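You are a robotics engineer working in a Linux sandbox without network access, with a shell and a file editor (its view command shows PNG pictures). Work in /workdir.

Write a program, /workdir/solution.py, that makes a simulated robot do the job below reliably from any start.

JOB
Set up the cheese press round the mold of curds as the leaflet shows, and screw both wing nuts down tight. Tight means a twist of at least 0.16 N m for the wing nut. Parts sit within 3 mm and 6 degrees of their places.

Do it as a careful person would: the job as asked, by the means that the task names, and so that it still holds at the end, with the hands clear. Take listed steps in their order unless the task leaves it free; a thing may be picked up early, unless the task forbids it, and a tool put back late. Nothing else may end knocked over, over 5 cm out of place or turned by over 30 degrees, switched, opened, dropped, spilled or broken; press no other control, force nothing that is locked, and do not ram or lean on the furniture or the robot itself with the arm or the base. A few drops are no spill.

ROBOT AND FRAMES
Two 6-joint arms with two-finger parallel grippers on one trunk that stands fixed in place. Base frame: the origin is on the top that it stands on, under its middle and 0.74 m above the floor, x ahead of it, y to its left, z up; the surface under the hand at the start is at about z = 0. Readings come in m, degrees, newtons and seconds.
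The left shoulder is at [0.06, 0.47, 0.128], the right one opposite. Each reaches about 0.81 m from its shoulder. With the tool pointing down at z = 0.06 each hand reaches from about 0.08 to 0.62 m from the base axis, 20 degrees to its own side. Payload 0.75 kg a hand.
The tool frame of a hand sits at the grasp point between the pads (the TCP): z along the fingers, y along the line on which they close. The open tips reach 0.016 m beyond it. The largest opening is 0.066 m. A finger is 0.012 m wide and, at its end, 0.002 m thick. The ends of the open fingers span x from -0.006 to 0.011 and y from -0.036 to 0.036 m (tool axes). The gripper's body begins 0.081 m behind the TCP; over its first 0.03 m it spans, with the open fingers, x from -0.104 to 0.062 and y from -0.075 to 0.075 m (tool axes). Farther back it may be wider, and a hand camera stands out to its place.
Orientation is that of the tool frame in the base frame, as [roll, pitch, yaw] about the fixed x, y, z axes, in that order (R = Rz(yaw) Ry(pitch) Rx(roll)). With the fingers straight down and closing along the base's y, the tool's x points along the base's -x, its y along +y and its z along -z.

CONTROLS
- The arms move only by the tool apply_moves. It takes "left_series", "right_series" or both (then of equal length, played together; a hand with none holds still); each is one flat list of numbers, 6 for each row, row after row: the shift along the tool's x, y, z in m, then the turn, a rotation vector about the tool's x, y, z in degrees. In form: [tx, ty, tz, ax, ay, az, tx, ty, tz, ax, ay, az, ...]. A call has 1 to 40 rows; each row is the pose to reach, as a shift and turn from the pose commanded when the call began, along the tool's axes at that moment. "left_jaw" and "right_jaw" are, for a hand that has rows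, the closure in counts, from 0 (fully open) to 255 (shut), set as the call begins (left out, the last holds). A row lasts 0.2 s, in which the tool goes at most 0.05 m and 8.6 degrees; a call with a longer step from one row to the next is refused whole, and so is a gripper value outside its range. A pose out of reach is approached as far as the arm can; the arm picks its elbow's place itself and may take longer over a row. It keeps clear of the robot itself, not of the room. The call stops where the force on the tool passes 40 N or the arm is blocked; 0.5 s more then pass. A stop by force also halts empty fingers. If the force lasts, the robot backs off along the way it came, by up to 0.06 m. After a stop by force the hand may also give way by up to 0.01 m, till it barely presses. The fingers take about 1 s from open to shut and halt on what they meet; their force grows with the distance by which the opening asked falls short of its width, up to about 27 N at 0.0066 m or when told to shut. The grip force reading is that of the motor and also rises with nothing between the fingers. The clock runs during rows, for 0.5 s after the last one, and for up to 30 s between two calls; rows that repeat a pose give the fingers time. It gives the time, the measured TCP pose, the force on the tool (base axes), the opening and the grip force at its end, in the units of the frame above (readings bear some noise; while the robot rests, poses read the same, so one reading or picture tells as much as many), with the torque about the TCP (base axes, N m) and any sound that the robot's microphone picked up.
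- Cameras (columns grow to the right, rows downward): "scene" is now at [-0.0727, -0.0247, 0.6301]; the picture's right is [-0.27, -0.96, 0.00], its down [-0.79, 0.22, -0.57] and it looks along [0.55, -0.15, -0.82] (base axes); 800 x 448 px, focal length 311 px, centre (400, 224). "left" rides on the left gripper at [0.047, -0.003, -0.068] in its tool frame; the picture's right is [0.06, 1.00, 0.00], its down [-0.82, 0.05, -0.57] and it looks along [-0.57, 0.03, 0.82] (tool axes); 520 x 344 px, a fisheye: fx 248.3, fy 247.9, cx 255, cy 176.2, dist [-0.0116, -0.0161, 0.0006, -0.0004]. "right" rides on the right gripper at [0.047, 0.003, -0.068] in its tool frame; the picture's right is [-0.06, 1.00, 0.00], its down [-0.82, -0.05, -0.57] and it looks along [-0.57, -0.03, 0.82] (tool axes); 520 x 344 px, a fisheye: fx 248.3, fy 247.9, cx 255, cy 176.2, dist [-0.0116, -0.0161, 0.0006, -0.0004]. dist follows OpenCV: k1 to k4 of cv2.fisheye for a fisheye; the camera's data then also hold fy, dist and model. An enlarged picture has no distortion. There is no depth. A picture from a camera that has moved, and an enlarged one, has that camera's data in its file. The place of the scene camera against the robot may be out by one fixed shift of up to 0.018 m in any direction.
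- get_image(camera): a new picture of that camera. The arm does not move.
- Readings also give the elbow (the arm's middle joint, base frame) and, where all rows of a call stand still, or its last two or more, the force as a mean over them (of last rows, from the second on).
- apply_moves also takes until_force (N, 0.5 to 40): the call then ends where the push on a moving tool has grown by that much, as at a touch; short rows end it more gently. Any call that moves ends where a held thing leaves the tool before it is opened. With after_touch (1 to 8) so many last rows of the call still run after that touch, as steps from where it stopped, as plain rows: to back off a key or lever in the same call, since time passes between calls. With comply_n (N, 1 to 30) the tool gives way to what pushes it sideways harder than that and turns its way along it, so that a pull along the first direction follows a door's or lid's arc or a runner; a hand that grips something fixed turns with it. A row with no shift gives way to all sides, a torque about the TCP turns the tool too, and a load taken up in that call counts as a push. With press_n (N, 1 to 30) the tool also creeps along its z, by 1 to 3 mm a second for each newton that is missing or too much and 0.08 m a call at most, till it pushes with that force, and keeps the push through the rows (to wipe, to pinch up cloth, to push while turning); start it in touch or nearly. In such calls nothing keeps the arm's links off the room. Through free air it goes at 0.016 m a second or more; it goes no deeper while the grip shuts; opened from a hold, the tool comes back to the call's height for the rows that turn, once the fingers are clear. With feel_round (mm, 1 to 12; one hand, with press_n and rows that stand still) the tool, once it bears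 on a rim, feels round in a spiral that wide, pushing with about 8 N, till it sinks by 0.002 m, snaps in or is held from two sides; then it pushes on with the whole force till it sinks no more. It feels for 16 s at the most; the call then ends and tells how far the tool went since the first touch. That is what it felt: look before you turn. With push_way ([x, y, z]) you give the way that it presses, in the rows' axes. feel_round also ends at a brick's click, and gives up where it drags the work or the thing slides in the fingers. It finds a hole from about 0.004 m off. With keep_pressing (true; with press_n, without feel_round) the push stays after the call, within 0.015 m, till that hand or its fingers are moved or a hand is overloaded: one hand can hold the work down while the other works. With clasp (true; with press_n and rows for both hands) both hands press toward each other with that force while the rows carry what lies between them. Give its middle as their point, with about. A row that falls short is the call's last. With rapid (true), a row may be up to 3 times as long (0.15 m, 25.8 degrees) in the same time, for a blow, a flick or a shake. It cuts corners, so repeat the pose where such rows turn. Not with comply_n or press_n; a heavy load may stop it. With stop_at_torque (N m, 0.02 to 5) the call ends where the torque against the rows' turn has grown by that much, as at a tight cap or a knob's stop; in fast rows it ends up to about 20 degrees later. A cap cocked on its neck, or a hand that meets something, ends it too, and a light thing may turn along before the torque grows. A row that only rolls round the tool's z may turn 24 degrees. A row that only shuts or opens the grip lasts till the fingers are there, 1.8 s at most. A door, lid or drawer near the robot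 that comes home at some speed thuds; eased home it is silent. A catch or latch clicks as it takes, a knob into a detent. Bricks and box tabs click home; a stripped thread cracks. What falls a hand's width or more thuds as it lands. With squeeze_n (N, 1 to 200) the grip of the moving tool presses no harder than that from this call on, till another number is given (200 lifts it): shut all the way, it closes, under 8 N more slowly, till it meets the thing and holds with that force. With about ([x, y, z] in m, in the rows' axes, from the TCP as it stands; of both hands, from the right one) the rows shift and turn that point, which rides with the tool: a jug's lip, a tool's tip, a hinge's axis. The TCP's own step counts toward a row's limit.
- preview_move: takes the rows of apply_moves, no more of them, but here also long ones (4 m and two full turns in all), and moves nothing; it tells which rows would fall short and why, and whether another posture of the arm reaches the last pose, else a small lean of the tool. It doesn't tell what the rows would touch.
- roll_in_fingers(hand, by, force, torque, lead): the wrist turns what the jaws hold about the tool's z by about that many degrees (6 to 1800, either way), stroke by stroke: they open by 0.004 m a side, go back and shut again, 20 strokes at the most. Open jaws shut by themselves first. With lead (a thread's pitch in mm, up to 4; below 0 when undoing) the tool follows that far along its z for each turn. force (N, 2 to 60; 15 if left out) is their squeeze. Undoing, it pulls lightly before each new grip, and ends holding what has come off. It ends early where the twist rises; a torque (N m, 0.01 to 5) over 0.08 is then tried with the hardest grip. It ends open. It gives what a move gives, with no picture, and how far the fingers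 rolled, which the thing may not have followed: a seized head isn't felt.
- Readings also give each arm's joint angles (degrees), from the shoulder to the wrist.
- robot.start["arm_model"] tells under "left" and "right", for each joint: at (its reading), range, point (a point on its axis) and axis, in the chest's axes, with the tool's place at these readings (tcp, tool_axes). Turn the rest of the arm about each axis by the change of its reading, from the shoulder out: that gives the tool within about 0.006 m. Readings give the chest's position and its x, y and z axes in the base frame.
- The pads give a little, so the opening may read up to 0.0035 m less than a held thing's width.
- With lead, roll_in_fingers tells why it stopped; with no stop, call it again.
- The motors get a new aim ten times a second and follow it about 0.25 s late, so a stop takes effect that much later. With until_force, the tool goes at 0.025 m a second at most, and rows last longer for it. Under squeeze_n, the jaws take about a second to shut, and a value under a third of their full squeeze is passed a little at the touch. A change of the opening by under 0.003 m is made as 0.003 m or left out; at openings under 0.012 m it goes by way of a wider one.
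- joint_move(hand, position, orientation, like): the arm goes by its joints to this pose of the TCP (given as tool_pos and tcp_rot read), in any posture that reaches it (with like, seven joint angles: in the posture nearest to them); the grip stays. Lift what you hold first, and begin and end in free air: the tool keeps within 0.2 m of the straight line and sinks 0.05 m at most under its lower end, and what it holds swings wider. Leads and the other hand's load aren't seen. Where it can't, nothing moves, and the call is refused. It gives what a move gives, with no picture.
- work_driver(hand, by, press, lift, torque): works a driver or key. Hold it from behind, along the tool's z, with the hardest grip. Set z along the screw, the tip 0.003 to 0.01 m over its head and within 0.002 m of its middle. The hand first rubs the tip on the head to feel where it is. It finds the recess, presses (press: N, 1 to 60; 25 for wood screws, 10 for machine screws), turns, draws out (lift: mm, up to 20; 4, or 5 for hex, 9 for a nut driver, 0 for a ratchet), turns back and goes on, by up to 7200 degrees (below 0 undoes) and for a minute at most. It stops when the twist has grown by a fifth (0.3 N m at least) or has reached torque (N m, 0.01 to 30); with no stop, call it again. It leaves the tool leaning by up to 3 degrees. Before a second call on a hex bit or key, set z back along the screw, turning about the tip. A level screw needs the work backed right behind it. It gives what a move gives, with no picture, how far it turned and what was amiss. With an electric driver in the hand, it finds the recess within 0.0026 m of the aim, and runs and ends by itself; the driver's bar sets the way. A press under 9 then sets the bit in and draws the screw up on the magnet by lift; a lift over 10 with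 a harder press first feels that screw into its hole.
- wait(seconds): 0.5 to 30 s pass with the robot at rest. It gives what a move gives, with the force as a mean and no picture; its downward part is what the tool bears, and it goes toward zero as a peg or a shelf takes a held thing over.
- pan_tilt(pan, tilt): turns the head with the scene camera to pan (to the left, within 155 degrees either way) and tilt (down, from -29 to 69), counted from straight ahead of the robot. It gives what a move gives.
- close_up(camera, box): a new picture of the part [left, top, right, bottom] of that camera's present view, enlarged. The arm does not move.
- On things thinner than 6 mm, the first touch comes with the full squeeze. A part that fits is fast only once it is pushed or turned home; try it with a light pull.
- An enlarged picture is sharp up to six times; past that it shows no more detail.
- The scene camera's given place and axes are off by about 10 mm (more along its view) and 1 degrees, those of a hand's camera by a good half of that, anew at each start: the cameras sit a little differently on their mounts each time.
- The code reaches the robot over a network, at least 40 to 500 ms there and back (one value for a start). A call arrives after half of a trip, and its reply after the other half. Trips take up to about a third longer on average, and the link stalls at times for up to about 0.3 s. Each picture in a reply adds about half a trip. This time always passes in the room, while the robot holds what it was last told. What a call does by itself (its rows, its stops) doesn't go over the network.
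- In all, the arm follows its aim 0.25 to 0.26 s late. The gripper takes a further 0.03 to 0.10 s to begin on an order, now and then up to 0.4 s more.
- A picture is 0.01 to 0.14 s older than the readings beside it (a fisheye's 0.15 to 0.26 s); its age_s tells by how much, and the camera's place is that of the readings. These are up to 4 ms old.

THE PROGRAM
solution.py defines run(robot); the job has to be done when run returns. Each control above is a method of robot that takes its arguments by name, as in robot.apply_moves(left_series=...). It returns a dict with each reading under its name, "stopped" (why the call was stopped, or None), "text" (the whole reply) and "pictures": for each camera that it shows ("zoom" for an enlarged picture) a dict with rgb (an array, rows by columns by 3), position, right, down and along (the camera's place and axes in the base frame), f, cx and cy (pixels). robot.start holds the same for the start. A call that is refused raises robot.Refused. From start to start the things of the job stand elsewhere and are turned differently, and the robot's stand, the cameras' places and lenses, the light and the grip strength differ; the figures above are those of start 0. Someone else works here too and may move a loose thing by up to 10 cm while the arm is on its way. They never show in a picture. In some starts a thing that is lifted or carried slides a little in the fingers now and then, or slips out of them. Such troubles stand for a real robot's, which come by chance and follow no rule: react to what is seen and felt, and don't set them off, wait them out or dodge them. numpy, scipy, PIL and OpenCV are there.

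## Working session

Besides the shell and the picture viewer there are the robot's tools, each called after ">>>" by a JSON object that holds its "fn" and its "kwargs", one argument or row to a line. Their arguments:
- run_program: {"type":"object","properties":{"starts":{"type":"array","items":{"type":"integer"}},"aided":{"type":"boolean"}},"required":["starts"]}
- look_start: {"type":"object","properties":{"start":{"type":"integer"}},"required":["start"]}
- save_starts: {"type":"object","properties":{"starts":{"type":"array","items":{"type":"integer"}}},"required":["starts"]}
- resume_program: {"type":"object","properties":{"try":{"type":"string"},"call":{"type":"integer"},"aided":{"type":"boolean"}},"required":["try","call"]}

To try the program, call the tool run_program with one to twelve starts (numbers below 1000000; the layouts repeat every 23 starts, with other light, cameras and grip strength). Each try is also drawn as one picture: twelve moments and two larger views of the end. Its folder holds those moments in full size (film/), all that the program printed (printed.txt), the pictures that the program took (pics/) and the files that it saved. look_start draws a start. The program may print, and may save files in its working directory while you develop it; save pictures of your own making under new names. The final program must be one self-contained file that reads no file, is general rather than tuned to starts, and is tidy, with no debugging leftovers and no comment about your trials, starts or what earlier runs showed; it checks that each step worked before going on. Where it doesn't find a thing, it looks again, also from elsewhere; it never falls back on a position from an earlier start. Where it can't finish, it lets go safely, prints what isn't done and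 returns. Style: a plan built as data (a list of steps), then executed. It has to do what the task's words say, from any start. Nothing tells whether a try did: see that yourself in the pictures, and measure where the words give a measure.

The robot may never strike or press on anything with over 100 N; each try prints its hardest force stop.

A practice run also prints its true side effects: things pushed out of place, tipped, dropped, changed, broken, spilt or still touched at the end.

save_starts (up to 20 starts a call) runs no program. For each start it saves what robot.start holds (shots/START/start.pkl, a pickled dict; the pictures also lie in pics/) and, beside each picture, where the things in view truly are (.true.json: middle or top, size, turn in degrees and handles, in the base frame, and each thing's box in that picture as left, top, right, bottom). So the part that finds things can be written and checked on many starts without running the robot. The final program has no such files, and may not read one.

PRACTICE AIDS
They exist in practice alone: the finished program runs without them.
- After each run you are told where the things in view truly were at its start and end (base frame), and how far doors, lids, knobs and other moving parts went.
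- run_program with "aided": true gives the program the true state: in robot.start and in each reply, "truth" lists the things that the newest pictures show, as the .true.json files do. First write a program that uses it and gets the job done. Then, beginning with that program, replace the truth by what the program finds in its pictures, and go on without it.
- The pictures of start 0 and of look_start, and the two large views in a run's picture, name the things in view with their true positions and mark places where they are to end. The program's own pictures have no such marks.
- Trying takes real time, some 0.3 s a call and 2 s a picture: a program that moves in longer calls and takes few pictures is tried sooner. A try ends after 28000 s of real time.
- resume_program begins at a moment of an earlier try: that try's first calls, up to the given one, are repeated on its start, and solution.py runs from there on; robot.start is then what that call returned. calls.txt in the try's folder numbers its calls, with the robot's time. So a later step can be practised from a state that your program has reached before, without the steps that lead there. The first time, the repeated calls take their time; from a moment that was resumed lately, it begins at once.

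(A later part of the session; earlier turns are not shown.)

```bash
cd /workdir; ls; ls src dev runs; wc -l src/*
```

```text
dev
pics
runs
shots
solution.py
src
start0
dev:
_src.py
aid.py
build.py
e1.py
e2.py
e3.py
e4.py
explib.py
geo.py
lib.py
mont.py
rec.py
t10.py
t11.py
t12.py
t13.py
t14.py
t3.py
t4.py
t5.py
t6.py
t7.py
t8.py
t9.py

runs:
002_start0
003_start0
004_start0
004_start4
005_start4
006_start0
007_start0
008_start0
008_start4
009_start2
009_start3
010_start11
010_start5
011_start11
011_start5
012_start0
012_start1
012_start2
012_start3
012_start4
012_start5
012_start6
012_start7
012_start8
012_start9

src:
a_math.py
b_view.py
c_shape.py
c_things.py
d_arm.py
e_motion.py
f_fit.py
g_calibrate.py
h_bench.py
   91 src/a_math.py
  101 src/b_view.py
  144 src/c_shape.py
   41 src/c_things.py
  111 src/d_arm.py
   84 src/e_motion.py
   56 src/f_fit.py
  107 src/g_calibrate.py
   68 src/h_bench.py
  803 total
```

```bash
cd /workdir; cat src/a_math.py src/b_view.py src/c_shape.py src/c_things.py
```

```text
"""Sets up the cheese press as its leaflet shows and screws both wing nuts tight.

The joint readings are some degrees off, so the arms and the cameras are first calibrated on the
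press itself. Each part is then found in the pictures, stood upright if it lies, measured in the
fingers, lowered onto its place and checked there. Lengths are in metres, angles in radians, and a
pose is a 4 x 4 matrix in the base frame.
"""
import copy
import itertools

import cv2
import numpy as np
from scipy.optimize import least_squares
from scipy.sparse.csgraph import dijkstra
from scipy.spatial import ConvexHull
from scipy.spatial.transform import Rotation

MM = 1e-3
DEG = np.pi / 180
UP = np.array([0.0, 0.0, 1.0])


class Setback(Exception):
    """An attempt did not work; the step may be tried again."""


# ---------------------------------------------------------------- poses

def unit(v):
    v = np.asarray(v, float)
    return v / (np.linalg.norm(v, axis=-1, keepdims=True) + 1e-12)


def pose(rotation=np.eye(3), position=(0, 0, 0)):
    rotation, position = np.asarray(rotation, float), np.asarray(position, float)
    T = np.zeros(np.broadcast_shapes(rotation.shape[:-2], position.shape[:-1]) + (4, 4))
    T[..., :3, :3], T[..., :3, 3], T[..., 3, 3] = rotation, position, 1
    return T


def shift(x=0.0, y=0.0, z=0.0):
    return pose(position=np.stack(np.broadcast_arrays(x, y, z), -1))


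def turn(axis, angle):
    """The pose turned about 'x', 'y' or 'z'; the angle may be an array."""
    i, j = {'x': (1, 2), 'y': (2, 0), 'z': (0, 1)}[axis]
    T = np.tile(np.eye(4), np.shape(angle) + (1, 1))
    T[..., i, i] = T[..., j, j] = np.cos(angle)
    T[..., j, i], T[..., i, j] = np.sin(angle), -np.sin(angle)
    return T


def inverse(T):
    return np.linalg.inv(T)


def carry(T, points):
    """Points, given in the frame of a pose (or of each of several), in the frame around it."""
    return np.asarray(points) @ np.swapaxes(T[..., :3, :3], -1, -2) + (
        T[:3, 3] if T.ndim == 2 else T[..., None, :3, 3])


def nudged(T, step):
    """The pose shifted by step[:3] and turned about its own origin by step[3:]."""
    return pose(cv2.Rodrigues(np.array(step[3:], float))[0] @ T[:3, :3], T[:3, 3] + step[:3])


def difference(T, origin):
    """The step that nudges origin to T."""
    spin = Rotation.from_matrix(T[..., :3, :3] @ origin[:3, :3].T).as_rotvec()
    return np.concatenate([T[..., :3, 3] - origin[:3, 3], spin], -1)


def facing(position, z, x):
    """The pose whose z axis is z and whose x axis is as near to x as it can be."""
    z = unit(z)
    y = unit(np.cross(z, x))
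    return pose(np.stack([np.cross(y, z), y, z], -1), position)


def heading(T):
    return np.arctan2(T[1, 0], T[0, 0])


def tilt(T):
    return np.arccos(np.clip(T[2, 2], -1, 1))


def wrapped(angle, period=2 * np.pi):
    return (angle + period / 2) % period - period / 2


# ---------------------------------------------------------------- pictures

def sample(image, pixels):
    """The image's interpolated values at an array of (column, row) places."""
    flat = pixels.reshape(-1, 2).astype(np.float32)
    padded = np.concatenate([flat, np.zeros((1024 - len(flat) % 1024, 2), np.float32)])
    values = cv2.remap(image, padded.reshape(-1, 1024, 2), None, cv2.INTER_LINEAR,
                       borderMode=cv2.BORDER_REPLICATE)
    return values.reshape((-1,) + image.shape[2:])[:len(flat)].reshape(pixels.shape[:-1] + image.shape[2:])


def blurred(image, sigma):
    return cv2.GaussianBlur(image, (0, 0), sigma)


def peak(before, at, after):
    """Where the parabola through three neighbouring values has its top."""
    return np.clip(0.5 * (before - after) / np.minimum(before - 2 * at + after, -1e-9), -1, 1)


def camera_pose(picture):
    axes = np.array([picture['right'], picture['down'], picture['along']], float).T
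    return pose(Rotation.from_matrix(axes).as_matrix(), picture['position'])


def framed(pixels, low, high, least):
    """A box round the pixels, of some least size, within the corners low and high."""
    pixels = np.clip(pixels, low, high)
    half = np.maximum(np.ptp(pixels, axis=0), least) / 2
    middle = np.clip((pixels.min(0) + pixels.max(0)) / 2, low + half, high - half)
    return np.round([*(middle - half), *(middle + half)]).astype(int).tolist()


class View:
    """An undistorted picture with the pose of its camera."""

    def __init__(self, picture, T):
        self.T = T
        self.f = float(picture['f'])
        self.centre = np.array([picture['cx'], picture['cy']], float) - 0.5
        self.rgb = blurred(np.asarray(picture['rgb'], np.float32), 0.7)
        self.size = np.array(self.rgb.shape[1::-1])

    @property
    def eye(self):
        return self.T[:3, 3]

    def project(self, points, T=None):
        T = self.T if T is None else T
        local = (points - T[:3, 3]) @ T[:3, :3]
        return local[..., :2] / np.maximum(local[..., 2:], 1e-3) * self.f + self.centre

    def rays(self, pixels, T=None):
        T = self.T if T is None else T
        flat = (pixels - self.centre) / self.f
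        return np.concatenate([flat, np.ones_like(flat[..., :1])], -1) @ T[:3, :3].T

    def on_level(self, pixels, z, T=None):
        """Where the pixels' rays meet the level z."""
        T = self.T if T is None else T
        rays = self.rays(pixels, T)
        return T[:3, 3] + rays * (z - T[2, 3]) / np.minimum(rays[..., 2:], -1e-3)

    def shows(self, points, border=2):
        pixels = self.project(points)
        return np.all((pixels > border) & (pixels < self.size - 1 - border), -1)

    def scale(self, point):
        """Pixels to the metre at a point."""
        return self.f / max((point - self.eye) @ self.T[:3, 2], 1e-3)

    def from_above(self, T, xs, ys):
        """The picture spread out on the x-y plane of a pose, x along its rows."""
        grid = np.stack(np.broadcast_arrays(xs[:, None], ys, 0.0), -1)
        points = carry(T, grid)
        return sample(self.rgb, self.project(points)) * self.shows(points)[..., None]

    def across(self, points, tangents):
        """The pixels of points on lines, and the lines' normals in the picture."""
        pixels = self.project(points)
        along = unit(self.project(points + 0.1 * MM * tangents) - pixels)
        return pixels, np.stack([along[..., 1], -along[..., 0]], -1)

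    def edges(self, points, tangents, reach):
        """The best edge within reach (pixels) of each point: its pixel, its normal and its contrast."""
        pixels, normals = self.across(points, tangents)
        steps = np.arange(-np.ceil(reach) - 1.5, np.ceil(reach) + 1.6, 0.5)
        sideways = normals[:, None, None, ::-1] * [1, -1] * np.arange(-2, 3)[:, None]
        strips = pixels[:, None, None] + normals[:, None, None] * steps[:, None, None] + sideways
        shades = sample(self.rgb, strips)
        slopes = (shades[:, 2:] - shades[:, :-2]) / (shades.mean((1, 2, 3), keepdims=True) + 30)
        steps = steps[1:-1]
        contrast = np.linalg.norm(slopes.mean(2), axis=-1) - 0.5 * np.linalg.norm(slopes.std(2), axis=-1)
        crest = np.zeros_like(contrast, bool)
        crest[:, 1:-1] = (contrast[:, 1:-1] >= contrast[:, :-2]) & (contrast[:, 1:-1] > contrast[:, 2:])
        merit = crest * np.sqrt(np.maximum(contrast, 0)) * np.exp(-0.7 * (steps / reach) ** 2)
        i, k = np.arange(len(points)), np.clip(merit.argmax(1), 1, len(steps) - 2)
        offsets = steps[k] + 0.5 * peak(contrast[i, k - 1], contrast[i, k], contrast[i, k + 1])
        return pixels + normals * offsets[:, None], normals, contrast[i, k] * crest[i, k]


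# ---------------------------------------------------------------- shapes

def outside(a, b):
    """The signed distance from a solid, given those from two square-meeting bounds of it."""
    return np.hypot(np.maximum(a, 0), np.maximum(b, 0)) + np.minimum(np.maximum(a, b), 0)


def line(a, b, spacing):
    """Points along a line, and their tangents."""
    a, b = np.asarray(a, float), np.asarray(b, float)
    count = max(1, int(np.linalg.norm(b - a) / spacing))
    return a + (b - a) * (np.arange(count)[:, None] + 0.5) / count, np.tile(unit(b - a), (count, 1))


def joined(pieces):
    return tuple(np.concatenate(column) for column in zip(*pieces))


class Tube:
    """An upright cylinder, with a bore if inner is not zero."""

    def __init__(self, inner, outer, bottom, top, at=(0, 0)):
        self.inner, self.outer, self.bottom, self.top = inner, outer, bottom, top
        self.at = np.array([*at, 0.0])

    def distance(self, points):
        radius = np.hypot(points[..., 0] - self.at[0], points[..., 1] - self.at[1])
        sideways = np.maximum(radius - self.outer, self.inner - radius if self.inner else -np.inf)
        return outside(sideways, np.maximum(self.bottom - points[..., 2], points[..., 2] - self.top))

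    def circle(self, radius, z, spacing):
        angles = np.linspace(0, 2 * np.pi, max(12, int(2 * np.pi * radius / spacing)), endpoint=False)
        spokes = np.stack([np.cos(angles), np.sin(angles), 0 * angles], -1)
        return self.at + radius * spokes + z * UP, np.cross(UP, spokes)

    def outline(self, eye, spacing):
        pieces = [self.circle(radius, z, spacing)
                  for radius in (self.inner, self.outer) if radius for z in (self.bottom, self.top)]
        toward = (eye - self.at) * [1, 1, 0]
        cosine = self.outer / max(np.linalg.norm(toward), 1e-9)
        for side in (-1, 1) if cosine < 1 else ():
            spoke = cosine * unit(toward) + side * np.sqrt(1 - cosine ** 2) * np.cross(UP, unit(toward))
            foot = self.at + self.outer * spoke
            pieces.append(line(foot + self.bottom * UP, foot + self.top * UP, spacing))
        return joined(pieces)

    def skin(self, spacing):
        levels = np.linspace(self.bottom, self.top, 2 + int((self.top - self.bottom) / spacing))
        return np.concatenate([self.circle(self.outer, z, spacing)[0] for z in levels])


class Hull:
    """The convex solid round some corners, grown by a radius that rounds its edges."""

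    def __init__(self, corners, rounding=0.0):
        hull = ConvexHull(corners)
        self.rounding, self.planes = rounding, np.unique(hull.equations.round(7), axis=0)
        self.edges = [(hull.points[np.delete(hull.simplices[i], k)], hull.equations[[i, j], :3])
                      for i, others in enumerate(hull.neighbors) for k, j in enumerate(others)
                      if i < j and hull.equations[i, :3] @ hull.equations[j, :3] < 0.98]

    def distance(self, points):
        heights = points @ self.planes[:, :3].T + self.planes[:, 3]
        if self.rounding:
            return np.linalg.norm(np.maximum(heights, 0), axis=-1) + np.minimum(heights.max(-1), 0) - self.rounding
        return heights.max(-1)

    def outline(self, eye, spacing):
        pieces = []
        for ends, normals in self.edges:
            fronts = normals @ (eye - ends[0]) > 0
            if fronts[0] != fronts[1] or (fronts[0] and not self.rounding):
                aside = unit(np.cross(ends[1] - ends[0], eye - ends[0]))
                pieces.append(line(*(ends + self.rounding * aside * np.sign(aside @ normals.sum(0))), spacing))
        return joined(pieces)

    def skin(self, spacing):
        grown = [ends + self.rounding * normals.sum(0) for ends, normals in self.edges]
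        return np.concatenate([line(*ends, spacing)[0] for ends in grown] + [np.unique(np.vstack(grown), axis=0)])


def corners(xs, ys, zs):
    return list(itertools.product(xs, ys, zs))


def block(length, width, bottom, top, rounding=0.0):
    xs, ys = np.outer([length / 2 - rounding, width / 2 - rounding], [-1, 1])
    return Hull(corners(xs, ys, (bottom + rounding, top - rounding)), rounding)


class Body:
    """Solids at a pose. Marks are solids that add edges but no bulk, such as holes."""

    def __init__(self, solids, marks=()):
        self.solids, self.marks, self.T = solids, marks, np.eye(4)
        skin = self.skin(0.01)
        self.middle, self.half = (skin.max(0) + skin.min(0)) / 2, np.ptp(skin, axis=0) / 2

    def at(self, T):
        moved = copy.copy(self)
        moved.T = T
        return moved

    @property
    def centre(self):
        return carry(self.T, self.middle)

    def distance(self, points, exact_within=0.05):
        local = (points - self.T[:3, 3]) @ self.T[:3, :3]
        distance = (np.abs(local - self.middle) - self.half).max(-1)
        near = distance < exact_within
        if near.any():
            distance[near] = np.min([solid.distance(local[near]) for solid in self.solids], 0)
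        return distance

    def skin(self, spacing):
        return carry(self.T, np.concatenate([solid.skin(spacing) for solid in self.solids]))

    def outline(self, eye, spacing, others=()):
        """Points and tangents of the edges that can be seen from the eye."""
        local_eye = carry(inverse(self.T), eye)
        points, tangents = joined([s.outline(local_eye, spacing) for s in (*self.solids, *self.marks)])
        points, tangents = carry(self.T, points), tangents @ self.T[:3, :3].T
        seen = ~hidden(points, eye, [self], -0.15 * MM)
        seen[seen] = ~hidden(points[seen], eye, others, 0.0)
        return points[seen], tangents[seen]


def hidden(points, eye, bodies, margin):
    """Which of the points have one of the bodies between themselves and the eye."""
    rays, length = unit(eye - points), np.linalg.norm(eye - points, axis=-1)
    gone, blocked = np.full(len(points), 0.4 * MM), np.zeros(len(points), bool)
    active = np.arange(len(points) if len(bodies) else 0)
    for step in range(40):
        if not len(active):
            break
        ahead = points[active] + rays[active] * gone[active, None]
        room = np.min([body.distance(ahead, 5 * MM) for body in bodies], 0)
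        blocked[active] = room < margin
        gone[active] += np.maximum(room, 0.6 * MM + 0.03 * MM * step)
        active = active[~blocked[active] & (gone[active] < length[active])]
    return blocked


# ---------------------------------------------------------------- the press, the room and the gripper

SLAB = np.array([0.16, 0.25, 0.033])
ROD_SIDE, ROD_TOP = 0.1, 0.191
PRESS = Body([block(SLAB[0], SLAB[1], 0.003, SLAB[2], 0.003)]
             + [Tube(0, radius, bottom, top, (0, y)) for y in (-ROD_SIDE, ROD_SIDE)
                for radius, bottom, top in ((0.0039, SLAB[2], ROD_TOP - 2 * MM), (0.003, ROD_TOP - 2 * MM, ROD_TOP))])
LEAFLET = Body([Hull(corners((0.24, 0.42), (-0.215, 0.215), [0]) + corners((0.39, 0.42), (-0.215, 0.215), [0.27]))])
TABLE = Body([block(3, 3, -0.1, 0)])
STAND = Body([Tube(0, 0.045, 0, 0.7)] + [Tube(0, 0.1, 0, 0.06, (0.06, y)) for y in (-0.47, 0.47)])

OPENING, TIP = 0.066, 0.016
FINGER = np.array(corners((-0.006, 0.007), (0, 0.002), [TIP]) + corners((-0.012, 0.036), (0.002, 0.03), [-0.062]))
PALM = np.array([[x, y, -0.1, 0.022] for x in (-0.012, 0.016) for y in np.linspace(-0.056, 0.056, 5)]
                + [[0.05, 0, -0.078, 0.02], [-0.088, 0, -0.113, 0.029], [-0.055, 0, -0.125, 0.03],
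                   [0, 0, -0.145, 0.045], [0, 0, -0.2, 0.05]])


def fingers(gap):
    """The two fingers in the tool's frame."""
    return Body([Hull((FINGER + [0, gap / 2, 0]) * [1, side, 1]) for side in (-1, 1)])


# ---------------------------------------------------------------- the parts, each with its origin under its middle

def millimetres(*sizes):
    return np.array(sizes) * MM


WING = millimetres((7.5, 2.4), (20, 8.4), (21, 10.5), (20.7, 19.5), (19.2, 22.2), (16, 22.8), (13.4, 21.2), (7.8, 12.2))
PAN = Body([Tube(*millimetres(68, 70, 0, 22)), Tube(*millimetres(0, 69, 0, 2)), Tube(*millimetres(51.5, 55, 1, 7))])
MOLD = Body([Tube(*millimetres(47.5, 50, 1, 85)), Tube(*millimetres(0, 47.5, 0, 50))])
FOLLOWER = Body([Tube(*millimetres(0, 46, 1.5, 10)), Tube(*millimetres(0, 12.5, 10, 31.5))])
PUSHER = Body([Tube(*millimetres(13.5, 21, 0, 23)), Tube(*millimetres(0, 21, 23, 49.5))])
BAR = Body([block(*millimetres(240, 36, 0, 20))],
           [Tube(*millimetres(0, 5, 20, 20), (x, 0)) for x in (-ROD_SIDE, ROD_SIDE)])
COLLAR = Body([Tube(*millimetres(4.5, 11, 0.3, 13.7))])
NUT = Body([Tube(*millimetres(4.3, 9, 0.2, 12.8))]
           + [Hull([(side * x, y, z) for x, z in WING for y in millimetres(-1.8, 1.8)]) for side in (-1, 1)])
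```

```bash
cd /workdir; cat src/d_arm.py src/e_motion.py src/f_fit.py src/g_calibrate.py src/h_bench.py
```

```text
# ---------------------------------------------------------------- arms

JOINTS = [0, 1, 3, 4, 5, 6]
TOOL_AXES = pose([[0, 0, 1], [0, 1, 0], [-1, 0, 0]])
ELBOW_CRANK = np.arctan2(0.06, 0.3)
DEAD_BAND = np.array([0.1, 0.3, 0.4, 0.22, 0.18, 0.1]) * DEG
DEAD_BAND_BY_REACH = np.array([0, 1.1, 0, 0, 0, 0]) * DEG


class Linkage:
    """The kinematics of an arm with a given shoulder, link lengths and errors of its joint readings."""

    def __init__(self, shoulder, links, offsets=np.zeros(6)):
        self.shoulder, self.links, self.offsets = shoulder, links, offsets

    def frames(self, q):
        """The frames at the elbow, at the wrist and at the tool."""
        a = np.moveaxis(q + self.offsets, -1, 0)
        upper, fore, hand = self.links
        elbow = (self.shoulder @ turn('z', a[0]) @ turn('y', a[1] + ELBOW_CRANK) @ shift(z=upper)
                 @ turn('y', a[2] - ELBOW_CRANK - np.pi / 2))
        wrist = elbow @ shift(fore) @ turn('x', a[3]) @ turn('y', a[4])
        return elbow, wrist, wrist @ turn('x', a[5]) @ shift(hand) @ TOOL_AXES

    def forward(self, q):
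        return self.frames(q)[2]

    def solve(self, T):
        """The joint readings for tool poses, not a number where they are out of reach."""
        upper, fore, hand = self.links
        T = inverse(self.shoulder) @ T
        x, y, z = np.moveaxis(T[..., :3, 3] - hand * T[..., :3, 2], -1, 0)
        waist, level = np.arctan2(y, x), np.hypot(x, y)
        cosine = (level ** 2 + z ** 2 - upper ** 2 - fore ** 2) / (2 * upper * fore)
        bend = np.arccos(np.where(np.abs(cosine) <= 1, cosine, np.nan))
        lean = np.arctan2(level, z) - np.arctan2(fore * np.sin(bend), upper + fore * np.cos(bend))
        rest = turn('y', np.pi / 2 - lean - bend) @ turn('z', -waist) @ T @ TOOL_AXES.T
        angles = [waist, lean - ELBOW_CRANK, bend + ELBOW_CRANK, np.arctan2(rest[..., 1, 0], -rest[..., 2, 0]),
                  np.arccos(np.clip(rest[..., 0, 0], -1, 1)), np.arctan2(rest[..., 0, 1], rest[..., 0, 2])]
        return wrapped(np.stack(angles, -1) - self.offsets)


class Arm(Linkage):
    """One arm as calibrated. Its linkage `given` is the one by which the robot reads and commands it."""

    def __init__(self, robot, side):
        self.robot, self.side, self.readings = robot, side, robot.start
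        self.outward = 1 if side == 'left' else -1
        model = robot.start['arm_model'][side]
        shoulder, elbow, wrist = np.array(model['point'])[[1, 3, 5]]
        super().__init__(pose(position=shoulder + np.round(robot.start['chest position'], 3)),
                         np.linalg.norm([elbow - shoulder, wrist - elbow, model['tcp'] - wrist], axis=1))
        self.given = Linkage(self.shoulder, self.links)
        self.limits = np.array(model['range'])[JOINTS] * DEG
        self.limits[[2, 4], 0] = 24 * DEG, 12 * DEG
        self.lens = robot.start['pictures'][side]
        self.mount = self.given_mount = inverse(self.T) @ camera_pose(self.lens)
        self.play = np.zeros(6)

    def leeway(self, q):
        """How far joint angles are from the limits, a stretched elbow and a straight wrist."""
        return np.nan_to_num(np.minimum(q - self.limits[:, 0], self.limits[:, 1] - q).min(-1), nan=-1.0)

    @property
    def q(self):
        turned = Rotation.from_euler('xyz', self.readings[self.side + '_tcp_rot'], degrees=True)
        return self.given.solve(pose(turned.as_matrix(), self.readings[self.side + '_tool_pos']))

    @property
    def T(self):
        return self.forward(self.q)

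    @property
    def gap(self):
        return self.readings[self.side + '_finger_gap']

    def look(self, points):
        """An enlarged picture from the hand's camera of the part of its view that holds the points."""
        local = carry(inverse(self.T @ self.mount), points)
        angles = np.arctan2(np.linalg.norm(local[:, :2], axis=1, keepdims=True), local[:, 2:])
        pixels = self.lens['f'] * angles * unit(local[:, :2]) + [self.lens['cx'], self.lens['cy']]
        inset = np.array([60, 0])
        box = framed(pixels, inset, np.array(self.lens['rgb'].shape[1::-1]) - inset, 50)
        return View(self.robot.close_up(camera=self.side, box=box)['pictures']['zoom'], self.T @ self.mount)

    def dead_band(self, q):
        wrist = self.frames(q)[1][..., :2, 3]
        reach = np.linalg.norm(wrist - self.shoulder[:2, 3], axis=-1, keepdims=True)
        return DEAD_BAND + DEAD_BAND_BY_REACH * np.maximum(reach - 0.18, 0)

    def send(self, path, gap=None, **options):
        """One call that takes the joints along a path, leading each by its friction."""
        before, band = self.q, self.dead_band(self.q)
        plays, play, last = [], self.play, before
        for q in path:
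            moving = np.abs(q - last) > 0.06 * DEG
            play, last = np.where(moving, np.sign(q - last), play), np.where(moving, q, last)
            plays.append(play)
        aims = path + np.array(plays) * self.dead_band(path)
        steps = inverse(self.given.forward(before + self.play * band)) @ self.given.forward(aims)
        rows = difference(steps, np.eye(4)) / ([1] * 3 + [DEG] * 3)
        options[self.side + '_series'] = rows.ravel().tolist()
        if gap is not None:
            options[self.side + '_jaw'] = int(round(255 * (1 - np.clip(gap / OPENING, 0, 1))))
        self.readings = self.robot.apply_moves(**options)
        moved = self.q - before
        lag = np.clip((aims[-1] - self.q) / self.dead_band(self.q), -1, 1)
        self.play = np.where((np.abs(moved) > 0.25 * DEG) & (moved * play > 0), play, lag)
        return self.readings['stopped']


# ---------------------------------------------------------------- ways through the room

ROW_SHIFT, ROW_TURN = 0.035, 7 * DEG
JOINT_COST = np.array([1.0, 1.0, 1.0, 0.3, 0.4, 0.15])


def hand_balls(gap, load=None):
    """Balls (x, y, z, radius) that fill the gripper and its load, in the tool's frame."""
    points = [fingers(gap).skin(9 * MM)] + ([load.skin(12 * MM)] if load else [])
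    return np.concatenate([PALM, np.pad(np.concatenate(points), ((0, 0), (0, 1)))])


def clearance(arm, q, balls, obstacles):
    """How far the arm stays from the obstacles, for each row of joint angles."""
    elbow, wrist, tool = arm.frames(q)
    forearm = carry(elbow, np.linspace(0.06, 0.26, 6)[:, None] * [1, 0, 0])
    centres = np.concatenate([carry(tool, balls[:, :3]), forearm], -2)
    radii = np.concatenate([balls[:, 3], np.full(6, 0.04)])
    return np.min([(body.distance(centres, 0.08) - radii).min(-1) for body in obstacles], 0)


def joint_line(arm, a, b, step=ROW_SHIFT, turn_step=ROW_TURN):
    """Rows from joint angles a to b, none of which moves the tool by more than a step."""
    tools = arm.forward(np.linspace(a, b, 21))
    moves = difference(inverse(tools[:-1]) @ tools[1:], np.eye(4))
    rows = 20 * max(np.linalg.norm(moves[:, :3], axis=1).max() / step,
                    np.linalg.norm(moves[:, 3:], axis=1).max() / turn_step)
    return np.linspace(a, b, int(rows) + 2)[1:]


def detours(arm, ends):
    """Joint angles beside the line between two ends, drawn back and up, with the tool's lean kept."""
    steps = np.array([[waist * arm.outward, shoulder, elbow, 0, -shoulder - elbow, 0] for waist, shoulder, elbow
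                      in corners((0, 18), (0, -7, -15, -28, -45), (-15, 0, 15, 35))]) * DEG
    vias = (np.linspace(*ends, 3)[:, None] + steps).reshape(-1, 6)
    vias[:, 4] = np.minimum(vias[:, 4], arm.limits[4, 1] - 4 * DEG)
    return vias[arm.leeway(vias) > 3 * DEG]


def route(arm, goal, balls, obstacles, margin, allowed=None):
    """The corners of the shortest way to joint angles that keeps a margin round the obstacles."""
    ends = np.array([arm.q, goal])
    vias = detours(arm, ends)
    if allowed:
        vias = vias[allowed(arm.forward(vias))]
    stops = np.concatenate([ends, vias[clearance(arm, vias, balls, obstacles) > margin + 5 * MM]])
    needed = np.minimum(clearance(arm, stops, balls, obstacles) - 2 * MM, margin)
    costs = np.linalg.norm((stops[:, None] - stops) * JOINT_COST, axis=-1) + 0.1
    clear = set()

    def blocked(i, j):
        q = joint_line(arm, stops[i], stops[j], 12 * MM, 6 * DEG)
        gone = np.arange(1, len(q) + 1)
        wanted = np.minimum(margin, np.minimum(needed[i] + 2 * MM * gone, needed[j] + 2 * MM * (len(q) - gone)))
        return any(np.any(clearance(arm, q[k::4], balls, obstacles) < wanted[k::4]) for k in (2, 0, 1, 3) if k < len(q))

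    for _ in range(400):
        before = dijkstra(costs, indices=0, return_predecessors=True)[1]
        if before[1] < 0:
            break
        way = [1]
        while way[0]:
            way.insert(0, before[way[0]])
        for i, j in zip(way, way[1:]):
            if (i, j) not in clear and blocked(i, j):
                costs[i, j] = np.inf
                costs[[i, j]] *= 1.05
                break
            clear.add((i, j))
        else:
            return stops[way[1:]]
    raise Setback(f'the {arm.side} arm finds no free way')


def follow(arm, goal, step=ROW_SHIFT, **options):
    """Moves straight by the joints and comes to rest. Returns why it was stopped, if it was."""
    rows = np.concatenate([joint_line(arm, arm.q, goal, step), [goal]])
    for part in np.array_split(rows, 1 + len(rows) // 40):
        stopped = arm.send(part, **options)
        if stopped:
            return stopped
    return None


# ---------------------------------------------------------------- fitting shapes to pictures

def settle(T, spread, gather, reaches, axes=np.eye(3)):
    """Moves a pose till its points lie on what is seen of them; returns it with its information matrix.

    The pose is known beforehand to within spread, along and about the given axes. gather(T, reach)
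    lists what is seen within reach as (view, points, pixels, normals, weights).
    """
    basis = np.kron(np.eye(2), axes)
    origin, prior = T, basis @ np.diag(1 / np.square(spread)) @ basis.T
    for reach in reaches:
        sightings = [(view, carry(inverse(T), points), *rest) for view, points, *rest in gather(T, reach)]
        for softness in (0.8, 0.5, 0.3, 0.3):
            information, pull = prior.copy(), prior @ difference(T, origin)
            for view, points, pixels, normals, weights in sightings:
                points = carry(T, points)
                seen = view.project(points)
                misses = ((seen - pixels) * normals).sum(-1)
                slopes = np.stack([((view.project(points + 1e-5 * way) - seen) * normals).sum(-1) / 1e-5
                                   for way in np.eye(3)], -1)
                slopes = np.concatenate([slopes, np.cross(points - T[:3, 3], slopes)], -1)
                scale = view.scale(T[:3, 3])
                weights = weights / (1 + (misses / max(softness * reach * scale, 0.8)) ** 2) ** 2
                weights = weights / (1 + (scale * max(0.3 * MM, 0.3 * reach)) ** 2)
                information += slopes.T @ (slopes * weights[:, None])
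                pull += slopes.T @ (misses * weights)
            T = nudged(T, -np.linalg.solve(information, pull))
    return T, information


def edge_sightings(body, view, reach, others=()):
    """The edges that a picture shows within reach of a body's outline."""
    scale = view.scale(body.centre)
    points, tangents = body.outline(view.eye, max(4 / scale, np.linalg.norm(body.half) / 25), others)
    shown = view.shows(points, 4)
    if not shown.any():
        return []
    pixels, normals, contrast = view.edges(points[shown], tangents[shown], max(reach * scale, 1.5))
    return [(view, points[shown], pixels, normals, np.clip(contrast / 0.06 - 0.2, 0, 1))]


def fitted(body, views, spread, reaches, others=(), axes=np.eye(3)):
    """The body, moved till its outline lies on the edges in the pictures."""
    def gather(T, reach):
        return [sighting for view in views for sighting in edge_sightings(body.at(T), view, reach, others)]
    return body.at(settle(body.T, spread, gather, reaches, axes)[0])


def edge_support(body, view, others=()):
    """The share of a body's outline that the picture bears out."""
    for _, points, pixels, _, weights in edge_sightings(body, view, 1.2 * MM, others):
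        misses = np.linalg.norm(view.project(points) - pixels, axis=1)
        return np.mean(weights * np.exp(-(misses / (1 + 0.5 * MM * view.scale(body.centre))) ** 2))
    return 0.0


# ---------------------------------------------------------------- calibration

GRAIN = 0.8 * MM
ARM_SPREAD = np.array([15 * MM, 15 * MM, 2 * MM, 0.25 * DEG, 0.25 * DEG, 0]
                      + [3 * DEG] * 6 + [8 * MM] * 3 + [0.7 * DEG] * 3)


def find_slab(view):
    """The pose of the press: its slab is the rectangle with less colour than the table round it."""
    xs, ys = np.arange(-0.35, 0.35, 2 * MM), np.arange(-0.45, 0.45, 2 * MM)
    best = []
    for yaw in np.arange(-30, 31, 3) * DEG:
        T = shift(0.33, 0, SLAB[2]) @ turn('z', yaw)
        rgb = view.from_above(T, xs, ys)
        pale = np.log(rgb.min(-1) + 10) - 0.7 * np.log(rgb.max(-1) + 10)
        rows, columns = np.round(SLAB[:2] / (2 * MM)).astype(int)
        inside = cv2.blur(pale, (columns, rows))
        sides = [np.roll(cv2.blur(pale, size), way * offset, axis) for way in (-1, 1)
                 for size, offset, axis in (((columns, 8), rows // 2 + 12, 0), ((8, rows), columns // 2 + 6, 1))]
        merit = inside - 0.5 * np.max(sides, 0) - 0.5 * np.mean(sides, 0)
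        merit *= (np.abs(xs[:, None]) < 0.13) & (np.abs(ys) < 0.2)
        i, j = np.unravel_index(merit.argmax(), merit.shape)
        best.append((merit[i, j], T @ shift(xs[i], ys[j], -SLAB[2])))
    return max(best, key=lambda found: found[0])[1]


def marble_sightings(T, marble, view, reach):
    """Where a picture shows patches of the slab's veins, which marble holds as seen from above."""
    top, border, half = T @ shift(z=SLAB[2]), int(reach / GRAIN) + 2, 18 if reach > 5 * MM else 11
    xs, ys = ((np.arange(-border, count + border) - count // 2) * GRAIN for count in marble.shape)
    seen = view.from_above(top, xs, ys).mean(-1)
    points, found = [], []
    for i, j in itertools.product(*(np.arange(half, count - half, 20) for count in marble.shape)):
        patch = marble[i - half:i + half + 1, j - half:j + half + 1]
        window = seen[i - half:i + half + 1 + 2 * border, j - half:j + half + 1 + 2 * border]
        match = cv2.matchTemplate(window, patch, cv2.TM_CCOEFF_NORMED)
        a, b = np.unravel_index(match.argmax(), match.shape)
        if match[a, b] > 0.7 and 0 < min(a, b) and max(a, b) < 2 * border:
            points.append([xs[i + border], ys[j + border], 0])
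            found.append([xs[i + a] + GRAIN * peak(*match[a - 1:a + 2, b]),
                          ys[j + b] + GRAIN * peak(*match[a, b - 1:b + 2]), 0])
    if len(points) < 6:
        raise Setback('the hand camera does not see the slab')
    points, pixels = carry(top, points), view.project(carry(top, found))
    return [(view, points, pixels, np.tile(normal, (len(points), 1)), np.full(len(points), 4.0))
            for normal in np.eye(2)]


def camera_by_press(view, press, marble, hand):
    """The true pose of a hand's camera, and the matrix that weighs the press's misplacement as seen by it."""
    def gather(T, reach):
        edges = edge_sightings(PRESS.at(T), view, reach, [hand]) if reach < 2 * MM else []
        return marble_sightings(T, marble, view, max(reach, 2 * MM)) + edges
    T, information = settle(press, [0.03] * 3 + [0.1] * 3, gather, np.array([45, 15, 4, 2, 1, 1]) * MM)
    spread = inverse(information) + np.diag([0.2 * MM] * 3 + [0.05 * DEG] * 3) ** 2
    return press @ inverse(T) @ view.T, np.linalg.cholesky(inverse(spread)).T


def with_errors(arm, errors):
    """An arm's linkage and its camera's mount, given the errors of its shoulder, joints and mount."""
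    linkage = Linkage(nudged(arm.given.shoulder, errors[:6]), arm.links, errors[6:12])
    return linkage, arm.given_mount @ nudged(np.eye(4), errors[12:])


def camera_model(arm, q, errors):
    linkage, mount = with_errors(arm, errors)
    return linkage.forward(q) @ mount


def telling_poses(arm, press, obstacles, count):
    """Joint angles from which the hand's camera sees the slab, chosen to tell the arm's errors apart."""
    draw = np.random.default_rng(0).uniform
    size = 1500
    tools = (turn('z', draw(-np.pi, np.pi, size)) @ turn('y', np.pi + draw(0, 50 * DEG, size))
             @ turn('z', draw(-np.pi, np.pi, size)))
    aims = carry(press, draw(-0.02, 0.02, (size, 3)) + SLAB[2] * UP)
    sights = draw(0.2, 0.3, (size, 1)) * unit(draw([-0.2, -0.55, 1], [0.2, -0.3, 1], (size, 3)))
    tools[:, :3, 3] = aims - np.einsum('nij,nj->ni', tools[:, :3, :3], carry(arm.mount, sights))
    q = arm.solve(tools)
    q = q[(arm.leeway(q) > 8 * DEG) & (unit((tools @ arm.mount)[:, :3, 3] - aims)[:, 2] > 0.7)]
    q = q[clearance(arm, q, hand_balls(OPENING), obstacles) > 0.05]
    plain = inverse(camera_model(arm, q, 0 * ARM_SPREAD))
    slopes = np.stack([difference(inverse(press) @ camera_model(arm, q, errors) @ plain @ press, np.eye(4))
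                       for errors in np.diag(ARM_SPREAD / 100)], -1) * 100
    slopes = slopes / np.array([0.3 * MM] * 3 + [0.1 * DEG] * 3)[:, None]
    gains, information, chosen = np.swapaxes(slopes, 1, 2) @ slopes, np.eye(len(ARM_SPREAD)), []
    for _ in range(count):
        chosen.append(np.linalg.slogdet(information + gains)[1].argmax())
        information = information + gains[chosen[-1]]
        gains[chosen[-1]] = 0
    return sorted(q[chosen], key=lambda angles: angles[5] * arm.outward)


def adjust_arm(arm, press, sights):
    """Sets an arm's errors so as to explain its sights of the press. Returns what is left unexplained."""
    q, cameras, weights = (np.array(column) for column in zip(*sights))

    def misses(scaled):
        misplaced = difference(camera_model(arm, q, scaled * ARM_SPREAD) @ inverse(cameras) @ press, press)
        return np.concatenate([scaled, np.einsum('nij,nj->ni', weights, misplaced).ravel()])

    result = least_squares(misses, least_squares(misses, 0 * ARM_SPREAD).x, loss='soft_l1', f_scale=2)
    linkage, arm.mount = with_errors(arm, result.x * ARM_SPREAD)
    arm.shoulder, arm.offsets = linkage.shoulder, linkage.offsets
    return np.median(np.abs(result.fun))


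# ---------------------------------------------------------------- the bench

class Bench:
    """The robot and what it knows of the table."""

    def __init__(self, robot):
        self.robot = robot
        self.arms = [Arm(robot, 'left'), Arm(robot, 'right')]
        self.press = None
        self.parts = {}
        self.overview = None

    def obstacles(self, *ignored):
        fixed = [TABLE if self.parts else TABLE.at(shift(z=0.08)), STAND]
        if self.press is not None:
            fixed += [PRESS.at(self.press), LEAFLET.at(self.press)]
        return fixed + [body for name, body in self.parts.items() if name not in ignored]

    def travel(self, arm, goal, margin=0.015):
        for corner in route(arm, goal, hand_balls(arm.gap), self.obstacles(), margin):
            if follow(arm, corner):
                raise Setback(f'the {arm.side} arm was stopped on its way')

    def park(self, arm):
        self.travel(arm, arm.solve(shift(0.27, 0.56 * arm.outward, 0.3) @ turn('y', np.pi)), 0.03)

    def look(self, points):
        """An enlarged picture from the scene camera of the part of its view that holds the points."""
        box = framed(self.overview.project(points).reshape(-1, 2), np.zeros(2), self.overview.size, [130, 73])
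        return View(self.robot.close_up(camera='scene', box=box)['pictures']['zoom'], self.overview.T)

    def find_press(self):
        for arm in self.arms:
            high = shift(z=max(0.28 - arm.T[2, 3], 0.0)) @ arm.T
            if arm.leeway(arm.solve(high)) > 0:
                follow(arm, arm.solve(high))
            self.park(arm)
        self.robot.pan_tilt(pan=0, tilt=55)
        picture = self.robot.get_image(camera='scene')['pictures']['scene']
        self.overview = View(picture, camera_pose(picture))
        press = PRESS.at(find_slab(self.overview))
        view = self.look(press.skin(0.02) + np.array(corners((-0.02, 0.02), (-0.02, 0.02), [0]))[:, None])
        press = fitted(press, [view], [0.03, 0.03, 0.015, 1.5 * DEG, 1.5 * DEG, 5 * DEG],
                       np.array([12, 8, 5, 3, 2, 1, 1]) * MM)
        print('press', edge_support(press, view), press.T[:3, 3], difference(press.T, np.eye(4))[3:] / DEG)
        self.press = shift(*press.T[:2, 3]) @ turn('z', heading(press.T))
        view.T = self.overview.T = self.press @ inverse(press.T) @ view.T
        xs, ys = (np.arange(-count, count + 1) * GRAIN for count in (SLAB[:2] / 2 / GRAIN).astype(int) - 4)
        self.marble = view.from_above(self.press @ shift(z=SLAB[2]), xs, ys).mean(-1)

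    def calibrate(self):
        self.find_press()
        marble = self.marble
        for arm in self.arms:
            sights = arm.sights = []
            for q in telling_poses(arm, self.press, self.obstacles(), 10):
                self.travel(arm, q, 0.03)
                view = arm.look(carry(self.press, corners((-0.1, 0.1), (-0.14, 0.14), [SLAB[2]])))
                try:
                    sights.append((arm.q, *camera_by_press(view, self.press, marble, fingers(arm.gap).at(arm.T))))
                except Setback as e:
                    print(e)
                    continue
                left = adjust_arm(arm, self.press, sights)
            print(arm.side, left)
            self.park(arm)
```

```bash
cd /workdir; cat dev/build.py dev/rec.py dev/aid.py dev/lib.py dev/e4.py; cat dev/t13.py
```

```text
import sys,glob
def source(): return ''.join(open(f).read() for f in sorted(glob.glob('/workdir/src/*.py')))
if __name__=='__main__':
    s=source()
    if len(sys.argv)>1:
        s=s.replace('def run(robot)','def main(robot)')+open('/workdir/dev/rec.py').read()
        for f in sys.argv[1:]:
            if f!='rec': s+='\n'+open(f).read()
    open('/workdir/solution.py','w').write(s); compile(s,'solution.py','exec'); print(len(s.splitlines()),'lines')


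# ---- dev recorder
import pickle, time as _time, traceback
class Rec:
    def __init__(s, robot):
        s._r = robot; s.start = robot.start; s.Refused = robot.Refused; s.log = [('start', {}, robot.start)]
    def __getattr__(s, name):
        def f(**kw):
            try:
                r = getattr(s._r, name)(**kw)
            except s.Refused as e:
                s.log.append((name, kw, {'refused': str(e)})); raise
            s.log.append((name, kw, r)); return r
        return f
    def save(s):
        out = []
        for n, k, r in s.log:
            r = dict(r)
            r['pictures'] = {c: {**p, 'rgb': cv2.imencode('.jpg', np.asarray(p['rgb']), [1, 96])[1] if False else None} for c, p in r.get('pictures', {}).items()}
            out.append((n, k, r))
        pickle.dump(out, open('log.pkl', 'wb'))
def run(robot):
    np.set_printoptions(precision=2, suppress=True, linewidth=170)
    rec = Rec(robot)
    try:
        main(rec)
    except Exception:
        print(traceback.format_exc())
    finally:
        rec.save()
U6=np.array([MM]*3+[DEG]*3)
def truth_of(b,r=None):
    r=r or b.robot.get_image(camera='scene')
    return r['truth']
def frame_of(b):
    cy=round(b.press[1,3]/0.05)*0.05
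    return b.press@shift(-0.305,-cy)
def keep(views,name='views.pkl'):
    pickle.dump([(tag,dict(rgb=v.raw,f=v.f,cx=v.centre[0]+.5,cy=v.centre[1]+.5),v.T,hand) for tag,v,hand in views],open(name,'wb'))
_vi=View.__init__
def _init(s,p,T): _vi(s,p,T); s.raw=np.asarray(p['rgb'],np.uint8)
View.__init__=_init
import sys,pickle,json,glob,time
sys.path.insert(0,'/workdir/dev')
import build
exec(compile(build.source(),'/workdir/dev/_src.py','exec'))
open('/workdir/dev/_src.py','w').write(build.source())
from PIL import Image
from mont import mont
np.set_printoptions(precision=2,suppress=True,linewidth=170)
U6=np.array([MM]*3+[DEG]*3)
class Fake:
    """kinematic stand-in"""
    class Refused(Exception): pass
    def __init__(s,n):
        s.start=pickle.load(open(f'/workdir/shots/{n}/start.pkl','rb')); s.r=dict(s.start); s.calls=0
    def apply_moves(s,**k):
        s.calls+=1
        for h in('left','right'):
            if h+'_series' in k:
                r=np.array(k[h+'_series'][-6:]); R=Rotation.from_euler('xyz',s.r[h+'_tcp_rot'],degrees=True)
                s.r[h+'_tool_pos']=s.r[h+'_tool_pos']+R.apply(r[:3]); s.r[h+'_tcp_rot']=(R*Rotation.from_rotvec(r[3:],degrees=True)).as_euler('xyz',degrees=True)
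        return dict(s.r)
def pic(f):
    p=json.load(open(f[:-4]+'.json')); p['rgb']=np.array(Image.open(f).convert('RGB')); return p
def draw(view,bodies,others=(),k=1,col=(0,255,0),sp=3):
    im=cv2.resize(np.clip(view.rgb,0,255).astype(np.uint8),None,fx=k,fy=k,interpolation=cv2.INTER_CUBIC)
    for b in bodies:
        P,_=b.outline(view.eye,sp/view.scale(b.centre),[o for o in others if o is not b])
        for u in (view.project(P)+0.5)*k-0.5:
            if abs(u).max()<5000: cv2.circle(im,tuple(np.round(u*16).astype(int).tolist()),10,col,-1,cv2.LINE_AA,4)
    return im
def main(robot):
    b=Bench(robot); b.find_press(); F=frame_of(b); tr=truth_of(b); views=[(('over',tr,F,b.press),b.overview,None)]
    for s in(1,-1): views.append((('side',s),b.look(np.array(corners((0.07,0.6),(0.0*s,0.6*s),(0,0.05)))),None))
    for t in tr:
        if any(k in t['name'] for k in('board','press','cloth')): continue
        c=carry(F,t['centre']); views.append((('part',t,c),b.look(c+np.array(corners(*[(-1,1)]*3))*max(t['size'])*0.4),None))
    keep(views)
from lib import *
V=pickle.load(open('runs/011_start11/views.pkl','rb'))
B={'pan':PAN,'mold':MOLD,'follower':FOLLOWER,'pusher':PUSHER,'bar':BAR,'collar':COLLAR,'nut':NUT}
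ims=[]
for i in range(9):
    W=[v for v in V if v[0][0]==i]; t,c=W[0][0][1:]
    b=[b for k,b in B.items() if k in t['name']][0]
    best=None
    for sg in ((1,-1) if t['tilt']>20 else (1,)):
        R=turn('z',t['yaw']*DEG)@turn('x',sg*t['tilt']*DEG)
        body=b.at(pose(position=c)@R@pose(position=-b.middle)); vs=[View(v[1],v[2]) for v in W]; hs=[fingers(v[3][1]).at(v[3][0]) for v in W]
        def gather(T,reach): return [s for v,h in zip(vs,hs) for s in edge_sightings(body.at(T),v,reach,[h])]
        f=body.at(settle(body.T,[.005]*3+[.03,.03,.1],gather,np.array([5,4,3,2,1,1])*MM)[0]); sc=[edge_support(f,v,[h]) for v,h in zip(vs,hs)]
        if best is None or sum(sc)>sum(best[1]): best=f,sc
    f,sc=best; print(t['name'],(f.centre-c)*1e3,tilt(f.T)/DEG,np.array(sc))
    for k,(v,h) in enumerate(zip(vs,hs)):
        g=fitted(f,[v],[.002]*3+[.005]*3,np.array([3,2,1,1])*MM,[h]); print('     ',(g.centre-f.centre)*1e3)
        if (i,k) in((0,0),(0,3),(1,0),(2,0),(2,2),(3,2),(4,0),(4,3),(5,3),(7,0),(8,0),(8,2)): ims.append(draw(v,[g,h],[g,h],1.2,sp=7))
mont(ims,'pics/m.png',3,624)
```

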